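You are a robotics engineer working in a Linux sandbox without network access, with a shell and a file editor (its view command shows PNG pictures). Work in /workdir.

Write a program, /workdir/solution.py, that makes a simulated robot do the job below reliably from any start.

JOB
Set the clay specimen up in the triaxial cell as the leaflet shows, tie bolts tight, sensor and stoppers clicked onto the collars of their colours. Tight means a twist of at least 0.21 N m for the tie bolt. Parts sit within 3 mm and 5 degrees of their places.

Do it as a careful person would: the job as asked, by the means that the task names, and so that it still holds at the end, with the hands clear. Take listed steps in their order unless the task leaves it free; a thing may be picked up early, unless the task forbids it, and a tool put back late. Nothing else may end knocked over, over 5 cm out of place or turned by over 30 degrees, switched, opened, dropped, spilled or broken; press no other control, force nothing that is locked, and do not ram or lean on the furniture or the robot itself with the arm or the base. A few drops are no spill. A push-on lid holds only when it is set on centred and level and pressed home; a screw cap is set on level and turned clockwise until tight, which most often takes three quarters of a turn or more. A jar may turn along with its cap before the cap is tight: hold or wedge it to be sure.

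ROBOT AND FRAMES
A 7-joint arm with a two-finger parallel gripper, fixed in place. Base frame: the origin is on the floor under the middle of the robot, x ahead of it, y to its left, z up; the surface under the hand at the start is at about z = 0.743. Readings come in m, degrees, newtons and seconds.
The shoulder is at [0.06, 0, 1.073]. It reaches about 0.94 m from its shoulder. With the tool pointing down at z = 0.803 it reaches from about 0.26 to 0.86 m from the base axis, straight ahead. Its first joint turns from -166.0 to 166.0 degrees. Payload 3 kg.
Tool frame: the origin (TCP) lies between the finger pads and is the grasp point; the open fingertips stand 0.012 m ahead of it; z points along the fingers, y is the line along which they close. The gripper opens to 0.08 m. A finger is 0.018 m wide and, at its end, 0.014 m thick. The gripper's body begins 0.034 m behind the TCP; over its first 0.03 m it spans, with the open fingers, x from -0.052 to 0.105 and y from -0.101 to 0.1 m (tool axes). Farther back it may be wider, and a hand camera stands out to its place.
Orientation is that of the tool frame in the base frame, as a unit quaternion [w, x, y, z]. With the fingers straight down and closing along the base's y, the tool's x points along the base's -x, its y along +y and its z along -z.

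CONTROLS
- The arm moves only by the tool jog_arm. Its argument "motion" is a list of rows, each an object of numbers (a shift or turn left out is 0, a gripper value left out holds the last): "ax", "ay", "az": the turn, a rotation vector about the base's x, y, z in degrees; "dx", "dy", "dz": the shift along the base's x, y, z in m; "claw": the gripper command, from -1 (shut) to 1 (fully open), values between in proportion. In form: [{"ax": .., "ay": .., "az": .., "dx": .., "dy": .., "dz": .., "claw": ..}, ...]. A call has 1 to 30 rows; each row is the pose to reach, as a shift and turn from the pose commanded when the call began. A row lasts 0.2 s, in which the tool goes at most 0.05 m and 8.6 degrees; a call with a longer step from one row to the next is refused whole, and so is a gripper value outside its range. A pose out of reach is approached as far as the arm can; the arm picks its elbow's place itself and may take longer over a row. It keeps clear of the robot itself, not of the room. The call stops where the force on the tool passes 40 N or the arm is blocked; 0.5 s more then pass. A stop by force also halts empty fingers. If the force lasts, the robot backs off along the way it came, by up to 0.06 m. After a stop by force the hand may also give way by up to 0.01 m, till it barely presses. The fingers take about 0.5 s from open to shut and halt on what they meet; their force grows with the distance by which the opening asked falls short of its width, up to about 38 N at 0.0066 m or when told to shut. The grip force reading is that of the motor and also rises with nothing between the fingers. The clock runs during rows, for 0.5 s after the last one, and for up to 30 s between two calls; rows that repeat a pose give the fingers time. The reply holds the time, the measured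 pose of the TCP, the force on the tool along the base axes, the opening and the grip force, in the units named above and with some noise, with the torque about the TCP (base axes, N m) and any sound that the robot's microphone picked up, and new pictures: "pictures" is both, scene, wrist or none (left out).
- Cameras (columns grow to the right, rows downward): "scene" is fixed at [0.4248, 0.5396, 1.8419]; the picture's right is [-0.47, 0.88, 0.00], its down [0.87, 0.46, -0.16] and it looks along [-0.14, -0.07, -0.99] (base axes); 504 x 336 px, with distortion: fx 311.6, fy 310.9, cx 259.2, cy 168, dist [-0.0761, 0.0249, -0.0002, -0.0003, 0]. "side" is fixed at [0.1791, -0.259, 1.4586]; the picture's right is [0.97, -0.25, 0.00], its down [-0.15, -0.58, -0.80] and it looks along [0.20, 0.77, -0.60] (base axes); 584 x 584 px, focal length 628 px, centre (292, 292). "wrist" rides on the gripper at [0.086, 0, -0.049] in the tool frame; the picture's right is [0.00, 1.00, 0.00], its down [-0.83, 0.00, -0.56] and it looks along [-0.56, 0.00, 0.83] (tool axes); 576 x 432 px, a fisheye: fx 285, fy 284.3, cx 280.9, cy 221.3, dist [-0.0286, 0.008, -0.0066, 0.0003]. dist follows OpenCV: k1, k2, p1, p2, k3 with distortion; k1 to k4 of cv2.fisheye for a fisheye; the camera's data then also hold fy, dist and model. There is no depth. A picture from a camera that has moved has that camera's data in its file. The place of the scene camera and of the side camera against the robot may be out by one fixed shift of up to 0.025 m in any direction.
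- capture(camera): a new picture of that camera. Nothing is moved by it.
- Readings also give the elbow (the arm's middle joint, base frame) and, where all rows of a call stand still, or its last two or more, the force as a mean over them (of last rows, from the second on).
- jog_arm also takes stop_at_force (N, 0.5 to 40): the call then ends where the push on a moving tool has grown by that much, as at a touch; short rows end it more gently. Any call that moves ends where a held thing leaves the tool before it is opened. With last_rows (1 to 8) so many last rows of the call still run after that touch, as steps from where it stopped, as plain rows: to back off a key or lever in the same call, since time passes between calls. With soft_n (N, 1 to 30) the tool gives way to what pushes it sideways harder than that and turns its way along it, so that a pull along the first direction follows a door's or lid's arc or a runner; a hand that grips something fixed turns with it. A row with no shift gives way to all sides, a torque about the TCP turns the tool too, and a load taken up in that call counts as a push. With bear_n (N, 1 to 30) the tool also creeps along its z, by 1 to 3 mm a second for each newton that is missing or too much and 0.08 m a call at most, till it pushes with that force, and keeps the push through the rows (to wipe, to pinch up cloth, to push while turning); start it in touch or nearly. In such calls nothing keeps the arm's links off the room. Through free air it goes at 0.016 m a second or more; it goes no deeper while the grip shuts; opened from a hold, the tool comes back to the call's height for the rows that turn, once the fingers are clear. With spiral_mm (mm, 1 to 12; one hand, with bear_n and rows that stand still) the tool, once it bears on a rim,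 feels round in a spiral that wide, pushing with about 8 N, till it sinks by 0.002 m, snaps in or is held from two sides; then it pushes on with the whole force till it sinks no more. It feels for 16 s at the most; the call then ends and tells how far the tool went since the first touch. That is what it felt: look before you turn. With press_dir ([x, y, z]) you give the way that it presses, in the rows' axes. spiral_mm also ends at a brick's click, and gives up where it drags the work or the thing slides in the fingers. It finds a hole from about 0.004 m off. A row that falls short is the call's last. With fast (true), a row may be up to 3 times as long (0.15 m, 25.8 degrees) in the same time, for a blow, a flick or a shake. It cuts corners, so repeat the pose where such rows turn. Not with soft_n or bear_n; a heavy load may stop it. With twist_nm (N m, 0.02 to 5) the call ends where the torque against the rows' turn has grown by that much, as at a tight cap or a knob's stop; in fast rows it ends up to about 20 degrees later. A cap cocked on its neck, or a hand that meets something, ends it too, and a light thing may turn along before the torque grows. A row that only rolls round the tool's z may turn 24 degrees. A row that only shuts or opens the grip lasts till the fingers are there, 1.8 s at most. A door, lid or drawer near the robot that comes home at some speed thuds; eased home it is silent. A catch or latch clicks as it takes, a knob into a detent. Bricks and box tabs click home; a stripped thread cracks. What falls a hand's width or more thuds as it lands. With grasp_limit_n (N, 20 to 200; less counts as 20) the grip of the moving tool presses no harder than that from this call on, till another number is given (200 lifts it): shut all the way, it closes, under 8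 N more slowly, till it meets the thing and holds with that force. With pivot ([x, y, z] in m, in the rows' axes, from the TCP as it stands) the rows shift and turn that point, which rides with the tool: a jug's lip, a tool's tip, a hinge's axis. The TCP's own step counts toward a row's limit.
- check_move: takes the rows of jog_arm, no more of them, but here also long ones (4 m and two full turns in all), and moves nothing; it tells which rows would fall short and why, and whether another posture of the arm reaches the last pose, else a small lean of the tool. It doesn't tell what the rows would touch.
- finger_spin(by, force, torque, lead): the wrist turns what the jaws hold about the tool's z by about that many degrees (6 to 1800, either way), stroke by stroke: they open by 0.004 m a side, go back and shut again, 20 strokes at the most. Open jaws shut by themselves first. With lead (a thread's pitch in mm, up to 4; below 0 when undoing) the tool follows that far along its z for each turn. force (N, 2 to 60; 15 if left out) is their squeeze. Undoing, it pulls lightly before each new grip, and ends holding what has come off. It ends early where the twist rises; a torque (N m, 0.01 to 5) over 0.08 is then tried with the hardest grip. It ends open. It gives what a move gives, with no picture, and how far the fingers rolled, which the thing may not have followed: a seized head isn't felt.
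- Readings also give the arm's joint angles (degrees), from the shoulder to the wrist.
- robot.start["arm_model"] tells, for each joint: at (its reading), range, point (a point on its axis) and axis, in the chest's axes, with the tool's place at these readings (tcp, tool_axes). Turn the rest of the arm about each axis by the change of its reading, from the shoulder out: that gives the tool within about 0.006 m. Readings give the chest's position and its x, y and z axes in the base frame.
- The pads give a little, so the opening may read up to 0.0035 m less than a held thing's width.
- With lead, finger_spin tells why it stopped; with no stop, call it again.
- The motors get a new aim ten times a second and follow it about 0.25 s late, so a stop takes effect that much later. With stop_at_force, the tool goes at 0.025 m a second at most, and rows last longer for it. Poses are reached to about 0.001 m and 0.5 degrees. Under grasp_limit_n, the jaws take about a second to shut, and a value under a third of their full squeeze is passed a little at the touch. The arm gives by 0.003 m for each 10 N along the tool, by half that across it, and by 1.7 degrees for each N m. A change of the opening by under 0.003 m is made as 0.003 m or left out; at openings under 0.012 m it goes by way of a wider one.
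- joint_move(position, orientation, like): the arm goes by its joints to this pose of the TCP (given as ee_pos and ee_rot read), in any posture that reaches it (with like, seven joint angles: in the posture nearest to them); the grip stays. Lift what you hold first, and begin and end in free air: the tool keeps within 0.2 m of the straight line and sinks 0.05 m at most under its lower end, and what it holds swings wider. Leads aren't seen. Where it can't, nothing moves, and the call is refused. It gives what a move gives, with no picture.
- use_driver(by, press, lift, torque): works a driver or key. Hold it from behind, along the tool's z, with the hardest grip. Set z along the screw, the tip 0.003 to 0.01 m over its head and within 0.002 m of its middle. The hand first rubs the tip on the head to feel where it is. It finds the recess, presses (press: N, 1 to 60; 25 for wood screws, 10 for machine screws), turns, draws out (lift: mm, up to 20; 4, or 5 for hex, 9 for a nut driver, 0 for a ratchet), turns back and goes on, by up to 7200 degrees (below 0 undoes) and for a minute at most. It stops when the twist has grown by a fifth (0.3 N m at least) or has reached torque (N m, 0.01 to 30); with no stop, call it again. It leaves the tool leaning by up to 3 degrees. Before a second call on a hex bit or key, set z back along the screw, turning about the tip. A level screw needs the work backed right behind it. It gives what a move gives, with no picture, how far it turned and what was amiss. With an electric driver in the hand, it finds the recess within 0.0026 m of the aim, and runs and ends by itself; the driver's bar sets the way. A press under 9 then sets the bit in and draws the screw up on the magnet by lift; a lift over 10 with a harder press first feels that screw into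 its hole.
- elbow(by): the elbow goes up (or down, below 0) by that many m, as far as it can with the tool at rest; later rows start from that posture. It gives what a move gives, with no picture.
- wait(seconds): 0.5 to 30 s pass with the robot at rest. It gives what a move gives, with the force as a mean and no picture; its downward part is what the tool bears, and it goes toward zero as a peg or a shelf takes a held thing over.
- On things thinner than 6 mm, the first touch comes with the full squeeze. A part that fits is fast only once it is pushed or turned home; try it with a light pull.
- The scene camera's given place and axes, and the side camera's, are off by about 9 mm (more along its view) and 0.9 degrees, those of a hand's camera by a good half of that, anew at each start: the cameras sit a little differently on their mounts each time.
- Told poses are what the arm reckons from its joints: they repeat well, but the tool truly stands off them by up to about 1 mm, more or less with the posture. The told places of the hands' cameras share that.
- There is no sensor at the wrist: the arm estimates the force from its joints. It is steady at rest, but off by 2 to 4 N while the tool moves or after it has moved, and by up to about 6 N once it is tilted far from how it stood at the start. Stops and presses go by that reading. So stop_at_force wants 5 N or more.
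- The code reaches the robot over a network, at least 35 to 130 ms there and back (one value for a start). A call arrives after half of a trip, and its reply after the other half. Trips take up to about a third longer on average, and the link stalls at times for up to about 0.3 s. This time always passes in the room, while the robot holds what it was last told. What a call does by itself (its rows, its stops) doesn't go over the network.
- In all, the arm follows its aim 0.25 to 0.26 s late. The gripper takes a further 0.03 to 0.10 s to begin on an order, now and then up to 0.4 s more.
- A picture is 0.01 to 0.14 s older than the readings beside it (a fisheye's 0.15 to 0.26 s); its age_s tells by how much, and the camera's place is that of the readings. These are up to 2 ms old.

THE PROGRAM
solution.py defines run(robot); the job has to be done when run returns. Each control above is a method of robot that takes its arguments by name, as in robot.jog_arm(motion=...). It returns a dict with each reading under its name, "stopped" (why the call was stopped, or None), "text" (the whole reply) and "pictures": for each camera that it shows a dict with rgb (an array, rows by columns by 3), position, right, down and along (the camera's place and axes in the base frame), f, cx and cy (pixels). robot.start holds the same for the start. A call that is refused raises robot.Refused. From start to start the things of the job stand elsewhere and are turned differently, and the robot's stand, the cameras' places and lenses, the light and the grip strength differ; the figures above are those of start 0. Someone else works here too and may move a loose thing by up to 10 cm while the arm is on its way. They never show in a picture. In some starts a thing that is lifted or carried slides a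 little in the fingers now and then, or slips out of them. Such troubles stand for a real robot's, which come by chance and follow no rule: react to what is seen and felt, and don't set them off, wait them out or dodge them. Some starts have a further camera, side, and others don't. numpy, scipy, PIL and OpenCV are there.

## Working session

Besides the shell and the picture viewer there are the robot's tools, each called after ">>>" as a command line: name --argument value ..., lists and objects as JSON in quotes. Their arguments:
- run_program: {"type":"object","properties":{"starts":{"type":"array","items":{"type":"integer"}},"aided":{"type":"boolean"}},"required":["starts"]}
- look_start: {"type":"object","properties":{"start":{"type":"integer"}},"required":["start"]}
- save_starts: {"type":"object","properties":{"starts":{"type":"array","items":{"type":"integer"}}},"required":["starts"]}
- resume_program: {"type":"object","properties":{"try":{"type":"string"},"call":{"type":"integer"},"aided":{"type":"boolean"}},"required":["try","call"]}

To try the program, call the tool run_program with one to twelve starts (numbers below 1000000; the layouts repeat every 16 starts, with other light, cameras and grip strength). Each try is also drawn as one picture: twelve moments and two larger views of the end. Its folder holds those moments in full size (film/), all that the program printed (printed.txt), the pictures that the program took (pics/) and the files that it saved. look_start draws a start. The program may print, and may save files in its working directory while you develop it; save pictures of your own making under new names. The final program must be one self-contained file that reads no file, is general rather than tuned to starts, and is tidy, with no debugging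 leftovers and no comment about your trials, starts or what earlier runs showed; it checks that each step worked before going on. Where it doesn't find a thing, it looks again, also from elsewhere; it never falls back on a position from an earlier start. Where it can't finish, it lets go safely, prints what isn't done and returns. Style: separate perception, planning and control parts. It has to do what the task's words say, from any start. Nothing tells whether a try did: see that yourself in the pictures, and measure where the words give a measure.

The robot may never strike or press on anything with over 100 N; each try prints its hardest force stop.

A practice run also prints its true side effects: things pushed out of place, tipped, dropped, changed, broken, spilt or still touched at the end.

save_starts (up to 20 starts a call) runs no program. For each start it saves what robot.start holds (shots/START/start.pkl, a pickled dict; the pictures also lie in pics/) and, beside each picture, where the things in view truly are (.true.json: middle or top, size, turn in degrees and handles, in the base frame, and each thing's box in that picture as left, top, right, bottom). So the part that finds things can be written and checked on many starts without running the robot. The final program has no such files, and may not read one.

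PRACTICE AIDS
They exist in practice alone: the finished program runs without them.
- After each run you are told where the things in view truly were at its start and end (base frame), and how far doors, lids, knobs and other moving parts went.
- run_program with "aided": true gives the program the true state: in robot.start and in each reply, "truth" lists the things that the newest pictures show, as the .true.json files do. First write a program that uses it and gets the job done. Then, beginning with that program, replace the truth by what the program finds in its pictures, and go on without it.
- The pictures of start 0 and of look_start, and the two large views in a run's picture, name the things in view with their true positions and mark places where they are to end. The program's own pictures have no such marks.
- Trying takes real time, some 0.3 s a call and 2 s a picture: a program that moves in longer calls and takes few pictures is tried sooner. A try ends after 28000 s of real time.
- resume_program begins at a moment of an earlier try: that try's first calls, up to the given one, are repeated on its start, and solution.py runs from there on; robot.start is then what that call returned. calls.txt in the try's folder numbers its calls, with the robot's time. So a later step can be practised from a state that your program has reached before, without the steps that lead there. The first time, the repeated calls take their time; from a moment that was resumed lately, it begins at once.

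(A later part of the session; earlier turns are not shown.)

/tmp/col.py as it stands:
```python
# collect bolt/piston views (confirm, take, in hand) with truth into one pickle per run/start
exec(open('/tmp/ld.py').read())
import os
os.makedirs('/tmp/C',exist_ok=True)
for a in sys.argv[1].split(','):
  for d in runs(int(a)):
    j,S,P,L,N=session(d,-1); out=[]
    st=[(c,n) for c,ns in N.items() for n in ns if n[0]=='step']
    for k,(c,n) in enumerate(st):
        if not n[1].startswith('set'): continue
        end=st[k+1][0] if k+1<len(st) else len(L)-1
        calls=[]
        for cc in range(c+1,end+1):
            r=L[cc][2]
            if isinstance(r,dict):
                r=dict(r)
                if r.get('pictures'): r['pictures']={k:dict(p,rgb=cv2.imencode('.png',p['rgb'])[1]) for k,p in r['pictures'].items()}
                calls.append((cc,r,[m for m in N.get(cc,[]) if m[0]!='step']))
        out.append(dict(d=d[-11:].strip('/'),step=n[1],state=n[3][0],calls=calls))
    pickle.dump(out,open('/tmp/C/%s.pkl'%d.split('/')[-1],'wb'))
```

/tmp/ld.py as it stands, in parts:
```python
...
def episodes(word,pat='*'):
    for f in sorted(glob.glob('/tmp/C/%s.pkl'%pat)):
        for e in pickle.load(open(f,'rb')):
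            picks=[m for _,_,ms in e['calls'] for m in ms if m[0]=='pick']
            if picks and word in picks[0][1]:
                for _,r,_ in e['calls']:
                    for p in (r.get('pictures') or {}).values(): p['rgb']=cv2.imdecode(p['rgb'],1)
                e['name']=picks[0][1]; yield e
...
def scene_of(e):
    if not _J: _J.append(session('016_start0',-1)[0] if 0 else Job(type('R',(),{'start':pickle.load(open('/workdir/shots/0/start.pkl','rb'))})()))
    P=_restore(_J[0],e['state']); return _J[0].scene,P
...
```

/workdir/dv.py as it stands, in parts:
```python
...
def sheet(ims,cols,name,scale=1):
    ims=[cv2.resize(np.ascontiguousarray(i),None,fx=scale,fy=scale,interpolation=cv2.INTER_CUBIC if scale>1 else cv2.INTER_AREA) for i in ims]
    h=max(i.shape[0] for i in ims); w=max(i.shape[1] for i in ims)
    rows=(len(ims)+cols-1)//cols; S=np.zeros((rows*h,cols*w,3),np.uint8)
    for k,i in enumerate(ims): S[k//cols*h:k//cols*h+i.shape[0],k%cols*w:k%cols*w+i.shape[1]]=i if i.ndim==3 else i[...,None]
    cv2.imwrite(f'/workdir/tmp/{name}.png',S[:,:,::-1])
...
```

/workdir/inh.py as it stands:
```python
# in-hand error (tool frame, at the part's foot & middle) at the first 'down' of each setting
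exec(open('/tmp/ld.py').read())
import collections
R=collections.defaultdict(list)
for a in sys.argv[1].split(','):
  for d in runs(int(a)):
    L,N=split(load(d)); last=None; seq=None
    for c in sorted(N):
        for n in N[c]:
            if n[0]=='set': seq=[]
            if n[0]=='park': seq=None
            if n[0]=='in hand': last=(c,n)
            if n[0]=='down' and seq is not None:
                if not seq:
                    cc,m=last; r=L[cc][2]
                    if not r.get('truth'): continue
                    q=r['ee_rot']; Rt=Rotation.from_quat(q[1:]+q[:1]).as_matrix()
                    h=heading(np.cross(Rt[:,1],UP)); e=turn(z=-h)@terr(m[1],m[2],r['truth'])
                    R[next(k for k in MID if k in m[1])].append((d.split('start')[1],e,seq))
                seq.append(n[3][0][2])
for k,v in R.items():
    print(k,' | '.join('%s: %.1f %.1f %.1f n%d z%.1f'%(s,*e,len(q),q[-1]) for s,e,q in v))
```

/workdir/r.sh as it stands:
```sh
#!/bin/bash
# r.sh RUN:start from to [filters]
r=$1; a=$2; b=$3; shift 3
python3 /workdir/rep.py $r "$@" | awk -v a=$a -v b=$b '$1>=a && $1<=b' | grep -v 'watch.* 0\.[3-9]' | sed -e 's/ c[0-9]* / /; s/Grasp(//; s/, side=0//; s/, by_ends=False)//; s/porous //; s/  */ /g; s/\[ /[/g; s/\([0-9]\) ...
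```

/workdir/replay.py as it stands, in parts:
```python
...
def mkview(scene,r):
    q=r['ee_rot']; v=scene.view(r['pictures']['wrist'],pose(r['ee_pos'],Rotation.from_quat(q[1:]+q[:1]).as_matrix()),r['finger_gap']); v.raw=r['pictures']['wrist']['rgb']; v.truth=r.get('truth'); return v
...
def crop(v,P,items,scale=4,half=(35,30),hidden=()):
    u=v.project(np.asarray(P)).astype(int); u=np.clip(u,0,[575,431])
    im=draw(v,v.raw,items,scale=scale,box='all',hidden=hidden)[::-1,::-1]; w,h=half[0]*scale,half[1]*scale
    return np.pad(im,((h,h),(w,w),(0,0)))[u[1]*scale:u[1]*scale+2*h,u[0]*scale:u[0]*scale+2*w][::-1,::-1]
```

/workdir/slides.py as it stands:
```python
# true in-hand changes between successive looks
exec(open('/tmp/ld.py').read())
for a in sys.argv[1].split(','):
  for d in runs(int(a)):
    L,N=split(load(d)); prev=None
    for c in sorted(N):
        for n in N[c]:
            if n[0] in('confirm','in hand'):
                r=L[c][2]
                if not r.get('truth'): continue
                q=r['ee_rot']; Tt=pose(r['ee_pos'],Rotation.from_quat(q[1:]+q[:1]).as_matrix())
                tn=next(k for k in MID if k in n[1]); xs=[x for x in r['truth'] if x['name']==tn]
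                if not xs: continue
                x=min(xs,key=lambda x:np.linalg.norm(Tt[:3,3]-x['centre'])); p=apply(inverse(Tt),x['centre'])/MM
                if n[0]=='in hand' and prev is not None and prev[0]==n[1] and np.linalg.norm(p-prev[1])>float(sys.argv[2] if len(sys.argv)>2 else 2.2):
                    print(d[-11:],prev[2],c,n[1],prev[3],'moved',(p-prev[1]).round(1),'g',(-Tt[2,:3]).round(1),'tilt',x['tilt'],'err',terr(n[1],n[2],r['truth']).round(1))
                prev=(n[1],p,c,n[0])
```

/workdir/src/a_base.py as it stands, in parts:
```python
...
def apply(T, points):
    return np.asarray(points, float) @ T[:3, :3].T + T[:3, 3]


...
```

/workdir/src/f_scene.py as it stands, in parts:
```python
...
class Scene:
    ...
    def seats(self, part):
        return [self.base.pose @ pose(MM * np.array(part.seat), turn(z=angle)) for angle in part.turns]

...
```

>>> run_program --starts '[8,10,11,12,13,14,15,6]' --aided true

```text
start 8: the program ran to its end; ended at 1644 s after 645 calls; force stops 0; side effects: none; picture: runs/022_start8/film.png
truly, at the start (base frame, m): porous disc middle [0.58, 0.484, 0.762], turned 43.0 degrees; clay specimen middle [0.155, 0.564, 0.775], turned -145.0 degrees; porous disc middle [0.631, 0.428, 0.762], turned 43.0 degrees; top platen middle [0.109, 0.62, 0.745], turned 157.0 degrees; cell wall middle [0.233, 0.684, 0.802], turned -78.0 degrees; cell head middle [0.105, 0.83, 0.758], turned 17.0 degrees; loading piston middle [0.26, 0.467, 0.781], turned 43.0 degrees; steel ball middle [0.678, 0.377, 0.769], turned 43.0 degrees; tie bolt middle [0.645, 0.509, 0.835], turned 43.0 degrees; tie bolt middle [0.686, 0.465, 0.835], turned 43.0 degrees; tie bolt middle [0.726, 0.421, 0.835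], turned 43.0 degrees; blue stopper middle [0.478, 0.238, 0.748], turned -6.0 degrees; pressure sensor middle [0.392, 0.294, 0.748], turned -169.0 degrees; red stopper middle [0.377, 0.418, 0.748], turned 95.0 degrees
truly, at the end (base frame, m): porous disc middle [0.372, 0.584, 0.785], turned -170.0 degrees; clay specimen middle [0.372, 0.584, 0.826], turned -121.0 degrees; porous disc middle [0.373, 0.585, 0.867], turned -110.0 degrees; top platen middle [0.372, 0.585, 0.878], turned -72.0 degrees; cell wall middle [0.372, 0.584, 0.833], turned -172.0 degrees; cell head middle [0.379, 0.59, 0.915], turned -50.0 degrees; loading piston middle [0.372, 0.584, 0.931], turned 161.0 degrees; steel ball middle [0.373, 0.585, 0.981], turned 51.0 degrees; tie bolt middle [0.42, 0.623, 0.843], turned -138.0 degrees; tie bolt middle [0.314, 0.606, 0.843], turned 58.0 degrees; tie bolt middle [0.383, 0.523, 0.844], turned 106.0 degrees; blue stopper middle [0.262, 0.558, 0.788], turned -126.0 degrees; pressure sensor middle [0.294, 0.519, 0.795], turned -95.0 degrees; red stopper middle [0.325, 0.481, 0.788], turned -66.0 degrees; cell base middle [0.356, 0.57, 0.76], turned -51.0 degrees
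The cell is set up.
real 1650 cpu 169

start 10: the program ran to its end; ended at 2037 s after 796 calls; force stops 0; side effects: none; picture: runs/022_start10/film.png
truly, at the start (base frame, m): porous disc middle [0.628, -0.214, 0.775], turned -29.0 degrees; clay specimen middle [0.586, 0.099, 0.788], turned 26.0 degrees; porous disc middle [0.592, -0.28, 0.775], turned -29.0 degrees; top platen middle [0.668, 0.233, 0.758], turned 82.0 degrees; cell wall middle [0.808, 0.135, 0.815], turned 78.0 degrees; cell head middle [0.873, 0.279, 0.771], turned -126.0 degrees; loading piston middle [0.502, -0.283, 0.794], turned 90.0 degrees; steel ball middle [0.558, -0.341, 0.782], turned -29.0 degrees; tie bolt middle [0.673, -0.268, 0.848], turned -29.0 degrees; tie bolt middle [0.643, -0.32, 0.848], turned -29.0 degrees; tie bolt middle [0.615, -0.373, 0.848], turned -29.0 degrees; blue stopper middle [0.526, -0.204, 0.761], turned 174.0 degrees; pressure sensor middle [0.452, -0.111, 0.761], turned -78.0 degrees; red stopper middle [0.528, -0.048, 0.761], turned -169.0 degrees; cell base middle [0.693, -0.059, 0.773], turned -120.0 degrees
truly, at the end (base frame, m): porous disc middle [0.71, -0.071, 0.798], turned 0.0 degrees; clay specimen middle [0.71, -0.071, 0.839], turned 24.0 degrees; porous disc middle [0.71, -0.071, 0.88], turned 0.0 degrees; top platen middle [0.71, -0.071, 0.891], turned 156.0 degrees; cell wall middle [0.71, -0.071, 0.846], turned 139.0 degrees; cell head middle [0.71, -0.061, 0.928], turned 0.0 degrees; loading piston middle [0.71, -0.071, 0.944], turned -165.0 degrees; steel ball middle [0.711, -0.071, 0.995], turned 141.0 degrees; tie bolt middle [0.764, -0.102, 0.857], turned -20.0 degrees; tie bolt middle [0.711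, -0.009, 0.857], turned -115.0 degrees; tie bolt middle [0.657, -0.101, 0.857], turned 61.0 degrees; blue stopper middle [0.526, -0.204, 0.761], turned 174.0 degrees; pressure sensor middle [0.452, -0.111, 0.761], turned -78.0 degrees; red stopper middle [0.528, -0.048, 0.761], turned -169.0 degrees; cell base middle [0.692, -0.06, 0.773], turned -121.0 degrees
Setback while trying to set the tie bolt 1 in: the tie bolt 1 missed the base's lug.
Setback while trying to check the cell: the tie bolt 1 did not go down.
Setback while trying to set the steel ball in: the steel ball does not sit right.
Setback while trying to check the cell: the steel ball was not found.
Setback while trying to check the cell: the steel ball was not found.
Setback while trying to check the cell: the steel ball was not found.
Setback while trying to check the cell: the steel ball was not found.
Setback while trying to check the cell: the steel ball was not found.
Setback while trying to check the cell: the steel ball was not found.
Setback while trying to check the cell: the steel ball was not found.
Setback while trying to check the cell: the steel ball was not found.
Gave up: 8 tries to check the cell failed.
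Not done: check the cell; set the steel ball in; set the blue stopper in; set the pressure sensor in; set the red stopper in.
real 1991 cpu 184

start 11: the program ran to its end; ended at 3672 s after 1791 calls; force stops 0; side effects: none; picture: runs/022_start11/film.png
truly, at the start (base frame, m): porous disc middle [0.591, 0.361, 0.755], turned 28.0 degrees; clay specimen middle [0.242, 0.497, 0.768], turned 13.0 degrees; porous disc middle [0.626, 0.295, 0.755], turned 28.0 degrees; top platen middle [0.264, 0.623, 0.738], turned -159.0 degrees; cell wall middle [0.381, 0.687, 0.795], turned 26.0 degrees; cell head middle [0.22, 0.798, 0.751], turned -81.0 degrees; loading piston middle [0.455, 0.358, 0.775], turned -88.0 degrees; steel ball middle [0.659, 0.234, 0.762], turned 28.0 degrees; tie bolt middle [0.66, 0.37, 0.828], turned 28.0 degrees; tie bolt middle [0.688, 0.317, 0.828], turned 28.0 degrees; tie bolt middle [0.716, 0.265, 0.828], turned 28.0 degrees; blue stopper middle [0.401, 0.34, 0.741], turned 24.0 degrees; pressure sensor middle [0.535, 0.203, 0.741], turned 113.0 degrees; red stopper middle [0.533, 0.105, 0.741], turned 29.0 degrees
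truly, at the end (base frame, m): 
Setback while trying to set the top platen in: the top platen had left its place.
Setback while trying to tighten tie bolt 2 to 0.25 N m: the tie bolt 2 did not come tight.
Setback while trying to set the steel ball in: the steel ball does not sit right.
Setback while trying to set the steel ball in: the steel ball does not sit right.
Setback while trying to set the steel ball in: the steel ball had left its place.
Setback while trying to set the blue stopper in: the blue stopper slipped out of the fingers.
Setback while trying to set the pressure sensor in: the pressure sensor slipped out of the fingers.
Setback while trying to set the pressure sensor in: the pressure sensor did not go down.
Setback while trying to set the steel ball in: the steel ball does not sit right.
Setback while trying to set the steel ball in: the steel ball had left its place.
Setback while trying to set the steel ball in: the steel ball does not sit right.
Setback while trying to set the pressure sensor in: the pressure sensor did not go down.
Setback while trying to set the steel ball in: the steel ball does not sit right.
Setback while trying to set the pressure sensor in: the pressure sensor did not go down.
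Setback while trying to set the pressure sensor in: the pressure sensor did not go down.
Setback while trying to set the pressure sensor in: the pressure sensor did not go down.
Setback while trying to set the pressure sensor in: the pressure sensor did not go down.
Gave up: 8 tries to set the pressure sensor in failed.
Not done: set the pressure sensor in; set the red stopper in.
real 3456 cpu 300

start 12: the program ran to its end; ended at 2007 s after 763 calls; force stops 0; side effects: none; picture: runs/022_start12/film.png
truly, at the start (base frame, m): porous disc middle [0.367, 0.346, 0.771], turned 78.0 degrees; clay specimen middle [-0.1, 0.535, 0.784], turned -118.0 degrees; porous disc middle [0.44, 0.331, 0.771], turned 78.0 degrees; top platen middle [0.037, 0.712, 0.754], turned -117.0 degrees; cell wall middle [0.016, 0.57, 0.811], turned 64.0 degrees; cell head middle [-0.153, 0.701, 0.767], turned 85.0 degrees; loading piston middle [0.304, 0.493, 0.79], turned -42.0 degrees; steel ball middle [0.509, 0.316, 0.778], turned 78.0 degrees; tie bolt middle [0.405, 0.404, 0.844], turned 78.0 degrees; tie bolt middle [0.464, 0.392, 0.844], turned 78.0 degrees; tie bolt middle [0.522, 0.38, 0.844], turned 78.0 degrees; blue stopper middle [0.26, 0.428, 0.757], turned -75.0 degrees; pressure sensor middle [0.43, 0.572, 0.757], turned 171.0 degrees; red stopper middle [0.061, 0.438, 0.757], turned 116.0 degrees; cell base middle [0.181, 0.542, 0.769], turned -32.0 degrees; parts holder middle [0.456, 0.356, 0.768], turned -12.0 degrees
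truly, at the end (base frame, m): porous disc middle [0.193, 0.559, 0.794], turned -138.0 degrees; clay specimen middle [0.193, 0.559, 0.835], turned -91.0 degrees; porous disc middle [0.193, 0.56, 0.876], turned -93.0 degrees; top platen middle [0.193, 0.56, 0.887], turned -72.0 degrees; cell wall middle [0.194, 0.558, 0.842], turned -88.0 degrees; cell head middle [0.197, 0.549, 0.924], turned -153.0 degrees; loading piston middle [0.193, 0.559, 0.94], turned -77.0 degrees; steel ball middle [0.193, 0.56, 0.991], turned 180.0 degrees; tie bolt middle [0.227, 0.61, 0.853], turned 135.0 degrees; tie bolt middle [0.131, 0.562, 0.853], turned 0.0 degrees; tie bolt middle [0.221, 0.503, 0.853], turned -148.0 degrees; blue stopper middle [0.096, 0.5, 0.797], turned -119.0 degrees; pressure sensor middle [0.138, 0.473, 0.804], turned -78.0 degrees; red stopper middle [0.18, 0.446, 0.797], turned -59.0 degrees; cell base middle [0.181, 0.541, 0.769], turned -33.0 degrees
Setback while trying to set the top platen in: the arm was stopped: stopped in row 3: the force on the tool changed by as much as was asked; the commanded pose now lies on the row's line, as far along as the tool got.
Setback while trying to set the top platen in: the cell wall had left its place.
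The cell is set up.
real 1985 cpu 229

start 13: the program ran to its end; ended at 2077 s after 813 calls; force stops 0; side effects: none; picture: runs/022_start13/film.png
truly, at the start (base frame, m): porous disc middle [0.721, 0.114, 0.772], turned -11.0 degrees; clay specimen middle [0.403, 0.477, 0.784], turned -63.0 degrees; porous disc middle [0.707, 0.04, 0.772], turned -11.0 degrees; top platen middle [0.402, 0.568, 0.754], turned -79.0 degrees; cell wall middle [0.54, 0.507, 0.811], turned 36.0 degrees; cell head middle [0.52, 0.697, 0.767], turned -13.0 degrees; loading piston middle [0.691, 0.502, 0.791], turned -130.0 degrees; steel ball middle [0.695, -0.029, 0.779], turned -11.0 degrees; tie bolt middle [0.781, 0.078, 0.845], turned -11.0 degrees; tie bolt middle [0.77, 0.018, 0.845], turned -11.0 degrees; tie bolt middle [0.759, -0.04, 0.845], turned -11.0 degrees; blue stopper middle [0.577, 0.201, 0.757], turned -140.0 degrees; pressure sensor middle [0.533, 0.018, 0.757], turned -92.0 degrees; red stopper middle [0.571, -0.114, 0.757], turned 111.0 degrees; cell base middle [0.599, 0.315, 0.769], turned -86.0 degrees
truly, at the end (base frame, m): porous disc middle [0.622, 0.316, 0.795], turned 94.0 degrees; clay specimen middle [0.624, 0.313, 0.836], turned 11.0 degrees; porous disc middle [0.623, 0.311, 0.877], turned -147.0 degrees; top platen middle [0.622, 0.312, 0.888], turned 15.0 degrees; cell wall middle [0.621, 0.317, 0.842], turned 161.0 degrees; cell head middle [0.615, 0.325, 0.924], turned 33.0 degrees; loading piston middle [0.62, 0.317, 0.94], turned 48.0 degrees; steel ball middle [0.62, 0.318, 0.991], turned -78.0 degrees; tie bolt middle [0.682, 0.321, 0.853], turned -9.0 degrees; tie bolt middle [0.586, 0.368, 0.853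], turned 89.0 degrees; tie bolt middle [0.593, 0.261, 0.853], turned 30.0 degrees; blue stopper middle [0.515, 0.36, 0.798], turned -53.0 degrees; pressure sensor middle [0.519, 0.31, 0.805], turned -143.0 degrees; red stopper middle [0.522, 0.26, 0.798], turned -102.0 degrees; cell base middle [0.599, 0.315, 0.769], turned -86.0 degrees
Setback while trying to set the tie bolt 2 in: the tie bolt 2 missed the base's lug.
Setback while trying to set the blue stopper in: the blue stopper had left its place.
The cell is set up.
real 2196 cpu 301

start 14: the program ran to its end; ended at 1803 s after 675 calls; force stops 0; side effects: none; picture: runs/022_start14/film.png
truly, at the start (base frame, m): porous disc middle [0.564, 0.463, 0.765], turned 55.0 degrees; clay specimen middle [0.337, 0.396, 0.777], turned -66.0 degrees; porous disc middle [0.626, 0.42, 0.765], turned 55.0 degrees; top platen middle [0.167, 0.563, 0.747], turned -4.0 degrees; cell wall middle [0.207, 0.847, 0.804], turned 55.0 degrees; cell head middle [0.076, 0.738, 0.76], turned 127.0 degrees; loading piston middle [0.284, 0.775, 0.784], turned 138.0 degrees; steel ball middle [0.683, 0.38, 0.772], turned 55.0 degrees; tie bolt middle [0.622, 0.502, 0.837], turned 55.0 degrees; tie bolt middle [0.671, 0.468, 0.837], turned 55.0 degrees; tie bolt middle [0.72, 0.434, 0.837], turned 55.0 degrees; blue stopper middle [0.358, 0.317, 0.75], turned 103.0 degrees; pressure sensor middle [0.534, 0.331, 0.75], turned 15.0 degrees; red stopper middle [0.448, 0.259, 0.75], turned 55.0 degrees; cell base middle [0.362, 0.586, 0.762], turned -50.0 degrees
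truly, at the end (base frame, m): porous disc middle [0.379, 0.6, 0.787], turned -108.0 degrees; clay specimen middle [0.379, 0.6, 0.829], turned 2.0 degrees; porous disc middle [0.379, 0.6, 0.87], turned -109.0 degrees; top platen middle [0.379, 0.6, 0.881], turned 82.0 degrees; cell wall middle [0.379, 0.599, 0.835], turned -116.0 degrees; cell head middle [0.369, 0.603, 0.917], turned 70.0 degrees; loading piston middle [0.379, 0.6, 0.933], turned 117.0 degrees; steel ball middle [0.379, 0.6, 0.984], turned 69.0 degrees; tie bolt middle [0.426, 0.64, 0.846], turned 164.0 degrees; tie bolt middle [0.32, 0.621, 0.846], turned -63.0 degrees; tie bolt middle [0.389, 0.539, 0.846], turned 167.0 degrees; blue stopper middle [0.268, 0.573, 0.79], turned -125.0 degrees; pressure sensor middle [0.3, 0.534, 0.797], turned -95.0 degrees; red stopper middle [0.332, 0.496, 0.79], turned -65.0 degrees; cell base middle [0.362, 0.586, 0.762], turned -50.0 degrees
Setback while trying to set the cell head in: the cell head had left its place.
Setback while trying to set the tie bolt 3 in: the pressure sensor had left its place.
The cell is set up.
real 1753 cpu 175

start 15: the program ran to its end; ended at 1990 s after 717 calls; force stops 0; side effects: none; picture: runs/022_start15/film.png
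truly, at the start (base frame, m): porous disc middle [0.534, 0.404, 0.755], turned 34.0 degrees; clay specimen middle [0.286, 0.407, 0.768], turned 177.0 degrees; porous disc middle [0.576, 0.342, 0.755], turned 34.0 degrees; top platen middle [0.225, 0.669, 0.738], turned -170.0 degrees; cell wall middle [0.301, 0.815, 0.795], turned -146.0 degrees; cell head middle [0.118, 0.768, 0.751], turned -57.0 degrees; loading piston middle [0.778, 0.286, 0.775], turned 81.0 degrees; steel ball middle [0.615, 0.284, 0.763], turned 34.0 degrees; tie bolt middle [0.602, 0.419, 0.828], turned 34.0 degrees; tie bolt middle [0.636, 0.369, 0.828], turned 34.0 degrees; tie bolt middle [0.669, 0.32, 0.828], turned 34.0 degrees; blue stopper middle [0.443, 0.303, 0.741], turned 14.0 degrees; pressure sensor middle [0.339, 0.355, 0.741], turned 81.0 degrees; red stopper middle [0.439, 0.211, 0.741], turned 159.0 degrees; parts holder middle [0.605, 0.349, 0.753], turned -56.0 degrees
truly, at the end (base frame, m): porous disc middle [0.421, 0.549, 0.778], turned 140.0 degrees; clay specimen middle [0.421, 0.547, 0.819], turned -71.0 degrees; porous disc middle [0.421, 0.547, 0.861], turned -130.0 degrees; top platen middle [0.421, 0.548, 0.872], turned -137.0 degrees; cell wall middle [0.42, 0.548, 0.826], turned -35.0 degrees; cell head middle [0.421, 0.537, 0.908], turned -174.0 degrees; loading piston middle [0.42, 0.547, 0.924], turned -153.0 degrees; steel ball middle [0.421, 0.548, 0.975], turned -113.0 degrees; tie bolt middle [0.471, 0.583, 0.837], turned 48.0 degrees; tie bolt middle [0.364, 0.573, 0.837], turned 22.0 degrees; tie bolt middle [0.426, 0.486, 0.837], turned 111.0 degrees; blue stopper middle [0.308, 0.529, 0.781], turned -139.0 degrees; pressure sensor middle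 [0.337, 0.488, 0.788], turned -100.0 degrees; red stopper middle [0.366, 0.447, 0.781], turned -171.0 degrees; cell base middle [0.403, 0.535, 0.753], turned -55.0 degrees
Setback while trying to set the clay specimen in: the clay specimen slipped out of the fingers.
Setback while trying to set the red stopper in: the red stopper had left its place.
The cell is set up.
real 1982 cpu 197

start 6: the program ran to its end; ended at 1878 s after 690 calls; force stops 0; side effects: none; picture: runs/022_start6/film.png
truly, at the start (base frame, m): porous disc middle [0.506, -0.443, 0.774], turned -33.0 degrees; clay specimen middle [0.412, -0.317, 0.787], turned 30.0 degrees; porous disc middle [0.465, -0.506, 0.774], turned -33.0 degrees; top platen middle [0.743, 0.106, 0.757], turned -164.0 degrees; cell wall middle [0.925, 0.02, 0.814], turned 49.0 degrees; cell head middle [0.72, -0.064, 0.77], turned -92.0 degrees; loading piston middle [0.38, -0.382, 0.793], turned -47.0 degrees; steel ball middle [0.426, -0.565, 0.781], turned -33.0 degrees; tie bolt middle [0.546, -0.5, 0.847], turned -33.0 degrees; tie bolt middle [0.513, -0.55, 0.847], turned -33.0 degrees; tie bolt middle [0.481, -0.6, 0.847], turned -33.0 degrees; blue stopper middle [0.576, -0.351, 0.76], turned -49.0 degrees; pressure sensor middle [0.438, -0.196, 0.76], turned 24.0 degrees; red stopper middle [0.49, -0.132, 0.76], turned 19.0 degrees
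truly, at the end (base frame, m): porous disc middle [0.64, -0.251, 0.797], turned 73.0 degrees; clay specimen middle [0.641, -0.251, 0.838], turned -126.0 degrees; porous disc middle [0.641, -0.251, 0.879], turned 147.0 degrees; top platen middle [0.641, -0.251, 0.89], turned 136.0 degrees; cell wall middle [0.639, -0.251, 0.845], turned 168.0 degrees; cell head middle [0.639, -0.241, 0.927], turned -3.0 degrees; loading piston middle [0.639, -0.251, 0.943], turned 84.0 degrees; steel ball middle [0.641, -0.251, 0.994], turned 150.0 degrees; tie bolt middle [0.691, -0.285, 0.855], turned 87.0 degrees; tie bolt middle [0.642, -0.189, 0.856], turned -114.0 degrees; tie bolt middle [0.584, -0.279, 0.856], turned 15.0 degrees; blue stopper middle [0.572, -0.041, 0.76], turned 111.0 degrees; pressure sensor middle [0.438, -0.196, 0.76], turned 24.0 degrees; red stopper middle [0.49, -0.132, 0.76], turned 19.0 degrees; cell base middle [0.621, -0.239, 0.772], turned -123.0 degrees
Setback while trying to set the steel ball in: the steel ball does not sit right.
Setback while trying to set the steel ball in: the steel ball had left its place.
Setback while trying to check the cell: the steel ball was not found.
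Setback while trying to check the cell: the steel ball was not found.
Setback while trying to check the cell: the steel ball was not found.
Setback while trying to check the cell: the steel ball was not found.
Setback while trying to check the cell: the steel ball was not found.
Setback while trying to check the cell: the steel ball was not found.
Setback while trying to check the cell: the steel ball was not found.
Gave up: 8 tries to check the cell failed.
Not done: check the cell; set the steel ball in; set the blue stopper in; set the pressure sensor in; set the red stopper in.
real 1797 cpu 185
```

```bash
cd /workdir && python3 /tmp/col.py 22 && for s in 6 10 11; do ./r.sh 22:$s 0 9999 | grep -i ball | grep -v ' grip ' | head -24; echo; done
```

```text
497 t1517 step set the steel ball in 
503 t1533 pick steel ball yaw=330, pitch=0 [-57 44 -0 96 0 39 -27]
506 t1539 confirm steel ball err [1.9 0.2 1 ] tilt 0.0/0 0.694
508 t1542 confirm steel ball err [1.8 0.1 1 ] tilt 0.0/0 0.624
510 t1545 gap steel ball 0.0145 24.2
511 t1546 in hand steel ball err [1.7 -0 0 ] tilt 0.2/0 -1 moved [0.1 0.1 0 ] 0.0
513 t1548 in hand steel ball err [2.1 -0.1 0.5] tilt 0.2/0 0.643 moved [0 0 -0] 0.0
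513 t1548 set steel ball [-23 18 0 104 0 57 -171]
517 t1556 in hand steel ball err [-0 0.9 0 ] tilt 0.1/1 0.297 moved [0.1 0.1 0.1] 0.0
519 t1558 in hand steel ball err [-0.1 1.6 0.5] tilt 0.0/1 0.315 moved [0 0 0.1] 0.0
521 t1560 in hand steel ball err [-0.4 1.5 0.7] tilt 0.1/1 0.146 moved [-0 -0 0] 0.0
523 t1563 down steel ball [0.3 0.2 1 ] False [-0.3, 1.2, 5.8]
530 t1579 seat steel ball err [1.6 -2.5 -2 ] tilt 0.0/12 0.542 [1.2 -3.7 -2.9] 0.0603
530 t1579 setback set the steel ball in the steel ball does not sit right
534 t1587 step set the steel ball in 
540 t1606 pick steel ball yaw=285, pitch=0 [-24 19 -0 104 0 57 51]
543 t1612 confirm steel ball err [1.6 -2.6 -1.9] tilt 0.0/12 0.547
545 t1616 confirm steel ball err [1 -2.2 -2.7] tilt 0.0/12 0.241
547 t1618 gap steel ball 0.0217 24
549 t1621 setback set the steel ball in the steel ball had left its place
557 t1636 likeliest steel ball err [-134.7 3.9 -225.5] tilt 0.0/12 0.216 0.0189 moved [-84.4 -70.9 -0 ] 0.0
557 t1636 search steel ball err [-134.7 3.9 -225.5] tilt 0.0/12 0.216 None [0.09, np.float64(0.22)]
575 t1669 likeliest steel ball err [97.4 -80 -225.5] tilt 0.0/12 0.0338 0.00735 moved [84.2 157.6 10.5] 0.0
575 t1669 likeliest steel ball err [97.4 -80 -225.5] tilt 0.0/12 0.0338 0.00735 moved [84.2 157.6 10.5] 0.0

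606 t1695 step set the steel ball in 
612 t1710 pick steel ball yaw=330, pitch=0 [-34 35 0 114 -0 31 -4]
615 t1716 confirm steel ball err [-0.4 -0.4 -1.1] tilt 0.0/0 0.699
617 t1719 confirm steel ball err [-0.3 -0.2 -0.4] tilt 0.0/0 0.742
619 t1722 gap steel ball 0.0144 37.2
620 t1723 in hand steel ball err [0.4 0.4 -0.4] tilt 0.0/0 -1 moved [0.3 -0 0 ] 0.0
622 t1725 in hand steel ball err [0 0.4 -0.4] tilt 0.0/0 0.646 moved [0.1 0.1 0.1] 0.0
622 t1725 set steel ball [-6 22 -0 99 -0 59 -146]
626 t1733 in hand steel ball err [-0.6 0 -0.3] tilt 0.2/0 0.493 moved [-0 -0 0.1] 0.0
628 t1735 in hand steel ball err [-0.9 -0.5 -0.5] tilt 0.4/1 0.505 moved [-0 -0 0] 0.0
630 t1736 in hand steel ball err [-0.6 -0.7 -0.9] tilt 0.4/0 0.569 moved [-0 -0 0] 0.0
632 t1739 down steel ball [0.3 -0.4 0.5] False [2.1, -0.4, 2.1]
639 t1755 seat steel ball err [1.1 -2.4 -6.8] tilt 0.0/3 0 [1.9 -2.7 -5.4] 0.277
639 t1755 setback set the steel ball in the steel ball does not sit right
645 t1767 likeliest steel ball err [-127.6 12.5 -226.8] tilt 0.0/3 0.139 0.02 moved [-54.6 10.9 0 ] 0.0
645 t1767 search steel ball err [-127.6 12.5 -226.8] tilt 0.0/3 0.139 None [0.0, np.float64(0.14)]
663 t1798 likeliest steel ball err [-137.5 -3.2 -226.8] tilt 0.0/3 0.194 0 None
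663 t1798 likeliest steel ball err [-137.5 -3.2 -226.8] tilt 0.0/3 0.194 0 None
663 t1798 setback check the cell the steel ball was not found
681 t1832 likeliest steel ball 0 0
681 t1832 likeliest steel ball 0 0
681 t1832 setback check the cell the steel ball was not found
699 t1864 likeliest steel ball 0 -0.00981
699 t1864 likeliest steel ball 0 -0.00981

518 t1678 step set the steel ball in 
524 t1693 pick steel ball yaw=30, pitch=0 [21 42 -0 104 -0 34 -9]
527 t1699 confirm steel ball err [1.2 -0.3 -0.6] tilt 0.0/0 0.711
529 t1702 confirm steel ball err [1.2 -0.4 -0.4] tilt 0.0/0 0.626
531 t1705 gap steel ball 0.0144 35.2
532 t1706 in hand steel ball err [1.7 -0.1 -0.4] tilt 0.3/0 -1 moved [0.4 0.5 0 ] 0.0
534 t1708 in hand steel ball err [1.7 0.1 -1 ] tilt 0.3/0 0.713 moved [-0.1 0.1 -0.2] 0.0
534 t1708 set steel ball [53 22 0 102 -0 56 -170]
538 t1716 in hand steel ball err [-0.1 -0.3 -0.9] tilt 0.1/1 0.343 moved [0.1 -0.1 -1.8] 0.1
540 t1718 in hand steel ball err [-0.5 -0 -1.2] tilt 0.1/1 0.279 moved [-0.1 0.1 -0.8] 0.1
542 t1720 in hand steel ball err [-0.4 -0.2 -0.7] tilt 0.1/1 0.285 moved [-0 0 0.1] 0.0
544 t1723 down steel ball [-0.2 -0.2 0.4] False [2.4, -2.5, 3.0]
551 t1740 seat steel ball err [2.3 0.5 -4.1] tilt 0.0/9 0 [2.6 0.1 -3.1] 0.326
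551 t1740 setback set the steel ball in the steel ball does not sit right
557 t1750 likeliest steel ball err [-75.2 -98.2 -226.5] tilt 0.0/9 0.0443 0 None
557 t1750 search steel ball err [0.7 -0.1 -0.3] tilt 0.0/9 0.517 cell base [0.52, np.float64(0.04)]
561 t1757 step set the steel ball in 
567 t1770 pick steel ball yaw=15, pitch=0 [53 22 -0 102 -0 56 38]
570 t1776 confirm steel ball err [0.9 0.7 -0.5] tilt 0.0/9 0.567
572 t1779 confirm steel ball err [0.9 0.5 -0.5] tilt 0.0/9 0.784
574 t1782 gap steel ball 0.0144 34.5
575 t1783 in hand steel ball err [1.4 0.6 -0.5] tilt 0.1/9 -1 moved [0.4 0.2 -0 ] 0.0
577 t1785 in hand steel ball err [1 0.7 -0.7] tilt 0.1/9 0.781 moved [-0.1 0.2 -0.2] 0.1
577 t1785 set steel ball [53 22 -0 102 -0 56 -155]
```

```bash
cd /workdir && python3 inh.py 22 | cut -c1-1200; python3 slides.py 22 | cut -c1-200 | head -30
```

```text
porous disc 6: 0.8 -0.6 1.2 n1 z1.5 | 6: 0.2 -1.3 1.0 n1 z1.2 | 8: -0.4 -0.9 0.5 n1 z1.7 | 8: -0.3 -0.1 0.9 n1 z1.3 | 10: -0.4 -0.2 -0.6 n1 z1.3 | 10: 0.0 0.4 -0.1 n1 z1.1 | 11: -0.4 -0.1 0.1 n1 z1.4 | 11: -1.7 0.2 0.6 n1 z1.4 | 12: -0.4 0.1 0.0 n1 z1.2 | 12: 0.1 0.2 -0.2 n1 z1.5 | 13: -0.6 -0.2 -0.2 n1 z1.1 | 13: -0.4 0.7 -0.4 n1 z1.2 | 14: -0.3 0.6 -0.4 n1 z1.6 | 14: -0.1 0.3 -0.2 n1 z1.5 | 15: 0.0 -0.8 -0.3 n1 z0.6 | 15: -0.4 0.4 -1.0 n1 z1.3
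clay specimen 6: 0.6 -0.8 0.4 n1 z0.6 | 8: 1.5 0.7 0.1 n1 z0.3 | 10: -0.1 0.3 -0.3 n1 z0.5 | 11: 0.4 -0.7 -0.4 n1 z0.5 | 12: -0.4 -0.0 -0.5 n1 z0.3 | 13: -0.3 0.2 -0.2 n1 z0.6 | 14: -0.3 -0.2 -0.9 n1 z0.4 | 15: 0.4 -0.1 -1.2 n1 z0.9
top platen 6: -0.2 1.2 0.9 n1 z1.1 | 8: 0.8 -0.3 0.0 n1 z1.1 | 10: -0.0 0.5 0.2 n1 z1.1 | 11: 1.1 -0.5 -0.2 n1 z0.5 | 12: -0.1 0.0 -0.9 n1 z0.7 | 13: -0.4 0.0 0.3 n1 z1.0 | 14: -0.3 0.3 0.1 n1 z0.8 | 15: -0.3 -1.0 -0.4 n1 z0.6
cell wall 6: 0.3 -1.2 0.6 n1 z0.5 | 8: -0.6 0.6 -0.8 n1 z0.0 | 10: 0.2 0.9 -0.4 n1 z0.4 | 11: 1.1 0.4 -0.7 n1 z0.6 | 12: 0.2 0.4 -0.9 n1 z0.4 | 13: 0.2 0.7 -1.0 n1 z0.6 | 14: 0.3 0.3 0.0 n1 z0.9 | 15: 0.0 -0.4 -0.8 n1 z0.2
cell head 6: 0.7 -1.2 0.4 n1 z0.6 | 8: -0.2 0.5 0.4 n1 z1.1 | 10: -0.3 0.4 -0.5 n1 z1.3 | 11: -0.6 0.9 0.3 n1 z1.2 | 12: -0.7 0.0 0.1 n1 z0.9 | 13: -0.4 0.3 0.4 n1 z1.0 | 14: 0.6 -0.2 -0.7 n1 z0.8 | 15: 0.1 0.6 -0.6 n1 z0.9
tie bolt 6: 0.4 -1.4 0.8 n3 z-0.4 | 6: 1.2 -1.0 1.4 n3 z-1.2 | 6: 2.2 0.8 0.7 n3 z-0.5 | 8: -0.0 -0.5 0.8 n3 z0.6 | 8: -0.7 0.6 1.2 n3 z-0.2 | 8: 0.8 0.2 0.8 n3 z-0.2 | 10: 0.4 0.9 -0.2 n2 z4.6 | 10: 0.4 -0.8 -0.7 n3 z-1.0 | 10: 0.2 0.6 -0.6 n5 z-0.5 | 10: 0.3 -0.0 -0.3 n3 z-0.3 | 11: -0.8 -0.2 -0.2 n4 z-0.3 | 11: -0.2 -1.6 0.0 n3 z0.2 | 11: 1.8 -0.3 -0.1 n4 z-0.3 | 12: 0.2 -0.0 -0.4 n3 z-0.1 | 12: -0.1 -0.0 -0.3 n3 z-0.4 | 12: 0.6 -0.4 0.2 n3 z-0.1 | 13: -0.2 -0.2 0.5 n10 z1.8 | 13: 0.5 0.2 0.3 n2 z0.7 | 13: 0.2 -0.1 -0.4 n3 z-0.4 | 13: -0.5 -0.2 0.1 n3 z-0.1 | 14: 0.2 -0.1 0.9 n3 z-0.1 | 14: 0.3 -0.5 0.1 n3 z-0.2 | 14: 0.3 -0.0 -0.2 n3 z-0.1 | 15: 0.2 0.1 -1.1 n3 z0.2 | 15: 0.4 0.6 -0.4 n3 z-0.3 | 15: 0.3 0.1 -0.1 n3 z-0.2
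loading piston 6: 0.3 -0.9 0.7 n1 z43.4 | 8: 0.0 -0.6 0.9 n1 z42.3 | 10: -0.0 0.7 -0.9 n1 z44.4 | 11: 0.2 -0.8 -0.7 n1 z45.1 | 12: -0.2 0.6 -0.4 n1 z44.6 | 13: 0.2 0.5 -0.7 n1 z45.0 | 14: -0.3 -0.4 -0.7 n1 z37.2 | 15: 0.0 0.1 -1.4 n1 z44.8
steel ball 6: 1.1 -1.0 0.7 n1 z1.0 | 8: 2.2 1.0 -1.2 n1 z0.2 | 10: 0.0 0.9 -0.9 n1 z0.5 | 11: 0.4 -0.1 -0.7 n1 z0.4 | 11: -0.7 0.2 -0.2 n1 z0.9 | 11: 1.1 0.4 -0.3 n1 z0.4 | 11: 0.2 1.0 -0.4 n1 z0.6 | 11: 2.0 1.4 -0.7 n1 z0.2 | 11: -0.6 -0.5 0.0 n1 z0.7 | 11: -2.7 -1.0 1.3 n1 z2.4 | 11: -0.5 0.1 0.6 n1 z1.6 | 12: -0.3 0.1 -0.5 n1 z1.4 | 13: 0.3 0.2 -0.6 n1 z0.6 | 13: 5.6 -0.7 -3.6 n1 z-0.8 | 14: 0.0 -0.3 -1.0 n1 z0.6 | 15: -0.6 0.4 -0.5 n1 z1.4
blue stopper 8: -0.3 1.0 -0.7 n1 z0.9 | 11: 1.1 -0.6 0.9 n7 z2.3 | 12: 0.3 -0.4 -0.8 n1 z1.7 | 13: -0.5 -0.5 -1.0 n1 z1.1 | 14: 0.9 0.3 -0.5 n1 z1.1 | 15: 2.4 0.3 -0.8 n1 z1.5
pressure sensor 8: 0.3 0.6 0.5 n1 z1.8 | 11: 1.0 0.2 -0.7 n18 z13.7 | 11: 1.5 0.1 -0.4 n18 z14.4 | 11: 2.0 0.5 -0.1 n18 z14.2 | 11: 1.6 -0.1 -0.5 n18 z14.1 | 11: 1.6 -0.3 -0.3 n18 z14.2 | 11: 1.9 -0.4 -0.4 n18 z14.1 | 12: 1.0 -0.6 -0.6 n1 z1.3 | 13: 0.8 -0.1 -0.6 n1 z1.2 | 14: 0.6 -0.1 -0.3 n1 z1.6 | 15: 1.1 -0.8 -0.5 n1 z1.4
red stopper 8: 0.6 0.1 0.0 n1 z1.1 | 12: 0.1 0.2 -0.7 n1 z1.4 | 13: -0.9 0.2 -0.7 n1 z1.5 | 14: -0.1 0.5 -1.2 n1 z1.3 | 15: 0.7 -0.4 -0.5 n2 z1.6
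/022_start6 74 79 blue stopper in hand moved [-2.2 -1.3  0.1] g [ 0. -0.  1.] tilt 90 err [0.5 0.9 1.2]
/022_start6 128 130 clay specimen in hand moved [-0.9 -0.4 15.8] g [0. 0. 1.] tilt 1 err [ 1.2 -0.5  0.2]
/022_start6 159 163 upper porous disc in hand moved [-1.   2.2 -0.3] g [ 0.2 -0.   1. ] tilt 0 err [0.8 1.4 0.7]
/022_start6 217 223 cell wall in hand moved [-1.3  2.3  0.1] g [0.3 0.  0.9] tilt 0 err [0.3 1.6 0.4]
/022_start6 287 291 tie bolt 1 in hand moved [ 1.5  2.8 -0. ] g [ 0. -0.  1.] tilt 1 err [0.6 0.9 0.9]
/022_start6 330 334 tie bolt 2 in hand moved [ 1.7  2.6 -0.5] g [ 0. -0.  1.] tilt 0 err [0.5 1.2 0.8]
022_start10 262 272 tie bolt 1 in hand moved [-0.  -2.8  0.3] g [0. 0. 1.] tilt 3 err [-3.4  2.4  0.2]
022_start10 280 335 tie bolt 1 in hand moved [ 1.3  2.1 -0.8] g [0. 0. 1.] tilt 2 err [ 0.4 -2.4 -0.7]
022_start11 239 244 cell head in hand moved [-1.8 -1.1  0.8] g [0.2 0.  1. ] tilt 0 err [ 1.  -0.2  0.2]
022_start11 318 322 tie bolt 2 in hand moved [-0.9  2.3 -0.2] g [ 0. -0.  1.] tilt 1 err [ 1.1  0.4 -0. ]
022_start11 534 538 steel ball in hand moved [-1.3 -0.7  1.7] g [ 0. -0.  1.] tilt 1 err [-0.1 -0.3 -0.9]
022_start11 577 580 steel ball in hand moved [-2.1  0.7 -0.4] g [-0. -0.  1.] tilt 10 err [ 0.4  0.3 -0.7]
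022_start11 779 784 blue stopper in hand moved [-2.4  0.5  1.9] g [ 0.7 -0.   0.7] tilt 6 err [-0.5 -1.2 -1.4]
022_start11 787 801 blue stopper in hand moved [2.9 1.  0.4] g [0.6 0.  0.8] tilt 3 err [1.6 0.4 0.8]
022_start11 904 908 pressure sensor in hand moved [ 2.4 -0.1 -0.3] g [ 0.2 -0.   1. ] tilt 180 err [1.2 0.6 0.5]
022_start11 916 972 pressure sensor in hand moved [-2.8  0.3 -0.2] g [ 0.2 -0.   1. ] tilt 178 err [ 0.6 -0.2 -0.3]
022_start11 1012 1015 steel ball in hand moved [ 0.1 -2.1  1.6] g [-0. -0.  1.] tilt 17 err [ 2.  -0.4 -1.5]
022_start11 1337 1394 pressure sensor in hand moved [-2.3 -1.4  0.2] g [ 0.2 -0.   1. ] tilt 179 err [ 0.5 -1.4 -0.3]
022_start11 1465 1469 pressure sensor in hand moved [0.5 0.3 2.8] g [ 0.2 -0.   1. ] tilt 180 err [1.1 0.7 0.3]
022_start11 1538 1604 pressure sensor in hand moved [ 2.2  0.7 -1.2] g [ 0.2 -0.   1. ] tilt 180 err [1.9 0.6 0.1]
022_start12 494 497 loading piston confirm moved [-2.3 -0.  -2.5] g [-0. -0.  1.] tilt 0 err [ 0.4 -0.3 -0.9]
022_start13 73 76 blue stopper confirm moved [-0.1  0.7 -2.2] g [-0.  0.  1.] tilt 90 err [ 0.1  0.2 -0.6]
022_start13 366 378 tie bolt 2 in hand moved [-1.6 -3.5 -3.7] g [0. 0. 1.] tilt 2 err [-3.   0.3  0. ]
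022_start13 790 793 steel ball confirm moved [ 4.  -1.9 -0.2] g [-0. -0.  1.] tilt 8 err [ 5.1  1.6 -4.2]
```

```bash
cd /workdir && cat > /tmp/t7.py <<'EOF'
exec(open('/tmp/ld.py').read())
ims=[]
for e in episodes('ball','02[12]*'):
    S,P=scene_of(e); part=P[e['name']]; seat=S.seats(part)[0]
    if part.carrier is not S.holder: continue
    vs=[(c,r,ms) for c,r,ms in e['calls'] if r.get('pictures')]
    k=[i for i,(c,r,ms) in enumerate(vs) if any(m[0]=='seat' for m in ms)]
    if not k: continue
    m=[m for m in vs[k[0]][2] if m[0]=='seat'][0]
    print(e['d'],round(m[3][0],2),m[3][1])
    for c,r,ms in vs[k[0]-1:k[0]+1]:
        v=mkview(S,r); ims.append(crop(v,apply(seat,[0,0,.004]),[],scale=3,half=(30,32)))
sheet(ims,8,'a')
EOF
python3 /tmp/t7.py
```

```text
021_start0 0.41 [ 1.   1.2 -0.7]
021_start5 0.44 [ 0.5  0.3 -0.7]
021_start7 0.42 [ 1.   0.7 -0.5]
021_start9 0.49 [1.4 1.1 0.1]
022_start10 0.0 [ 1.9 -2.7 -5.4]
022_start11 0.0 [ 2.6  0.1 -3.1]
022_start12 0.35 [-0.2  1.5 -0.2]
022_start13 0.43 [ 1.6  1.2 -1.7]
022_start14 0.53 [ 0.6  0.5 -0.3]
022_start15 0.44 [ 1.4  0.8 -0.7]
022_start6 0.54 [ 1.2 -3.7 -2.9]
022_start8 0.49 [ 0.5  0.8 -0.7]
```

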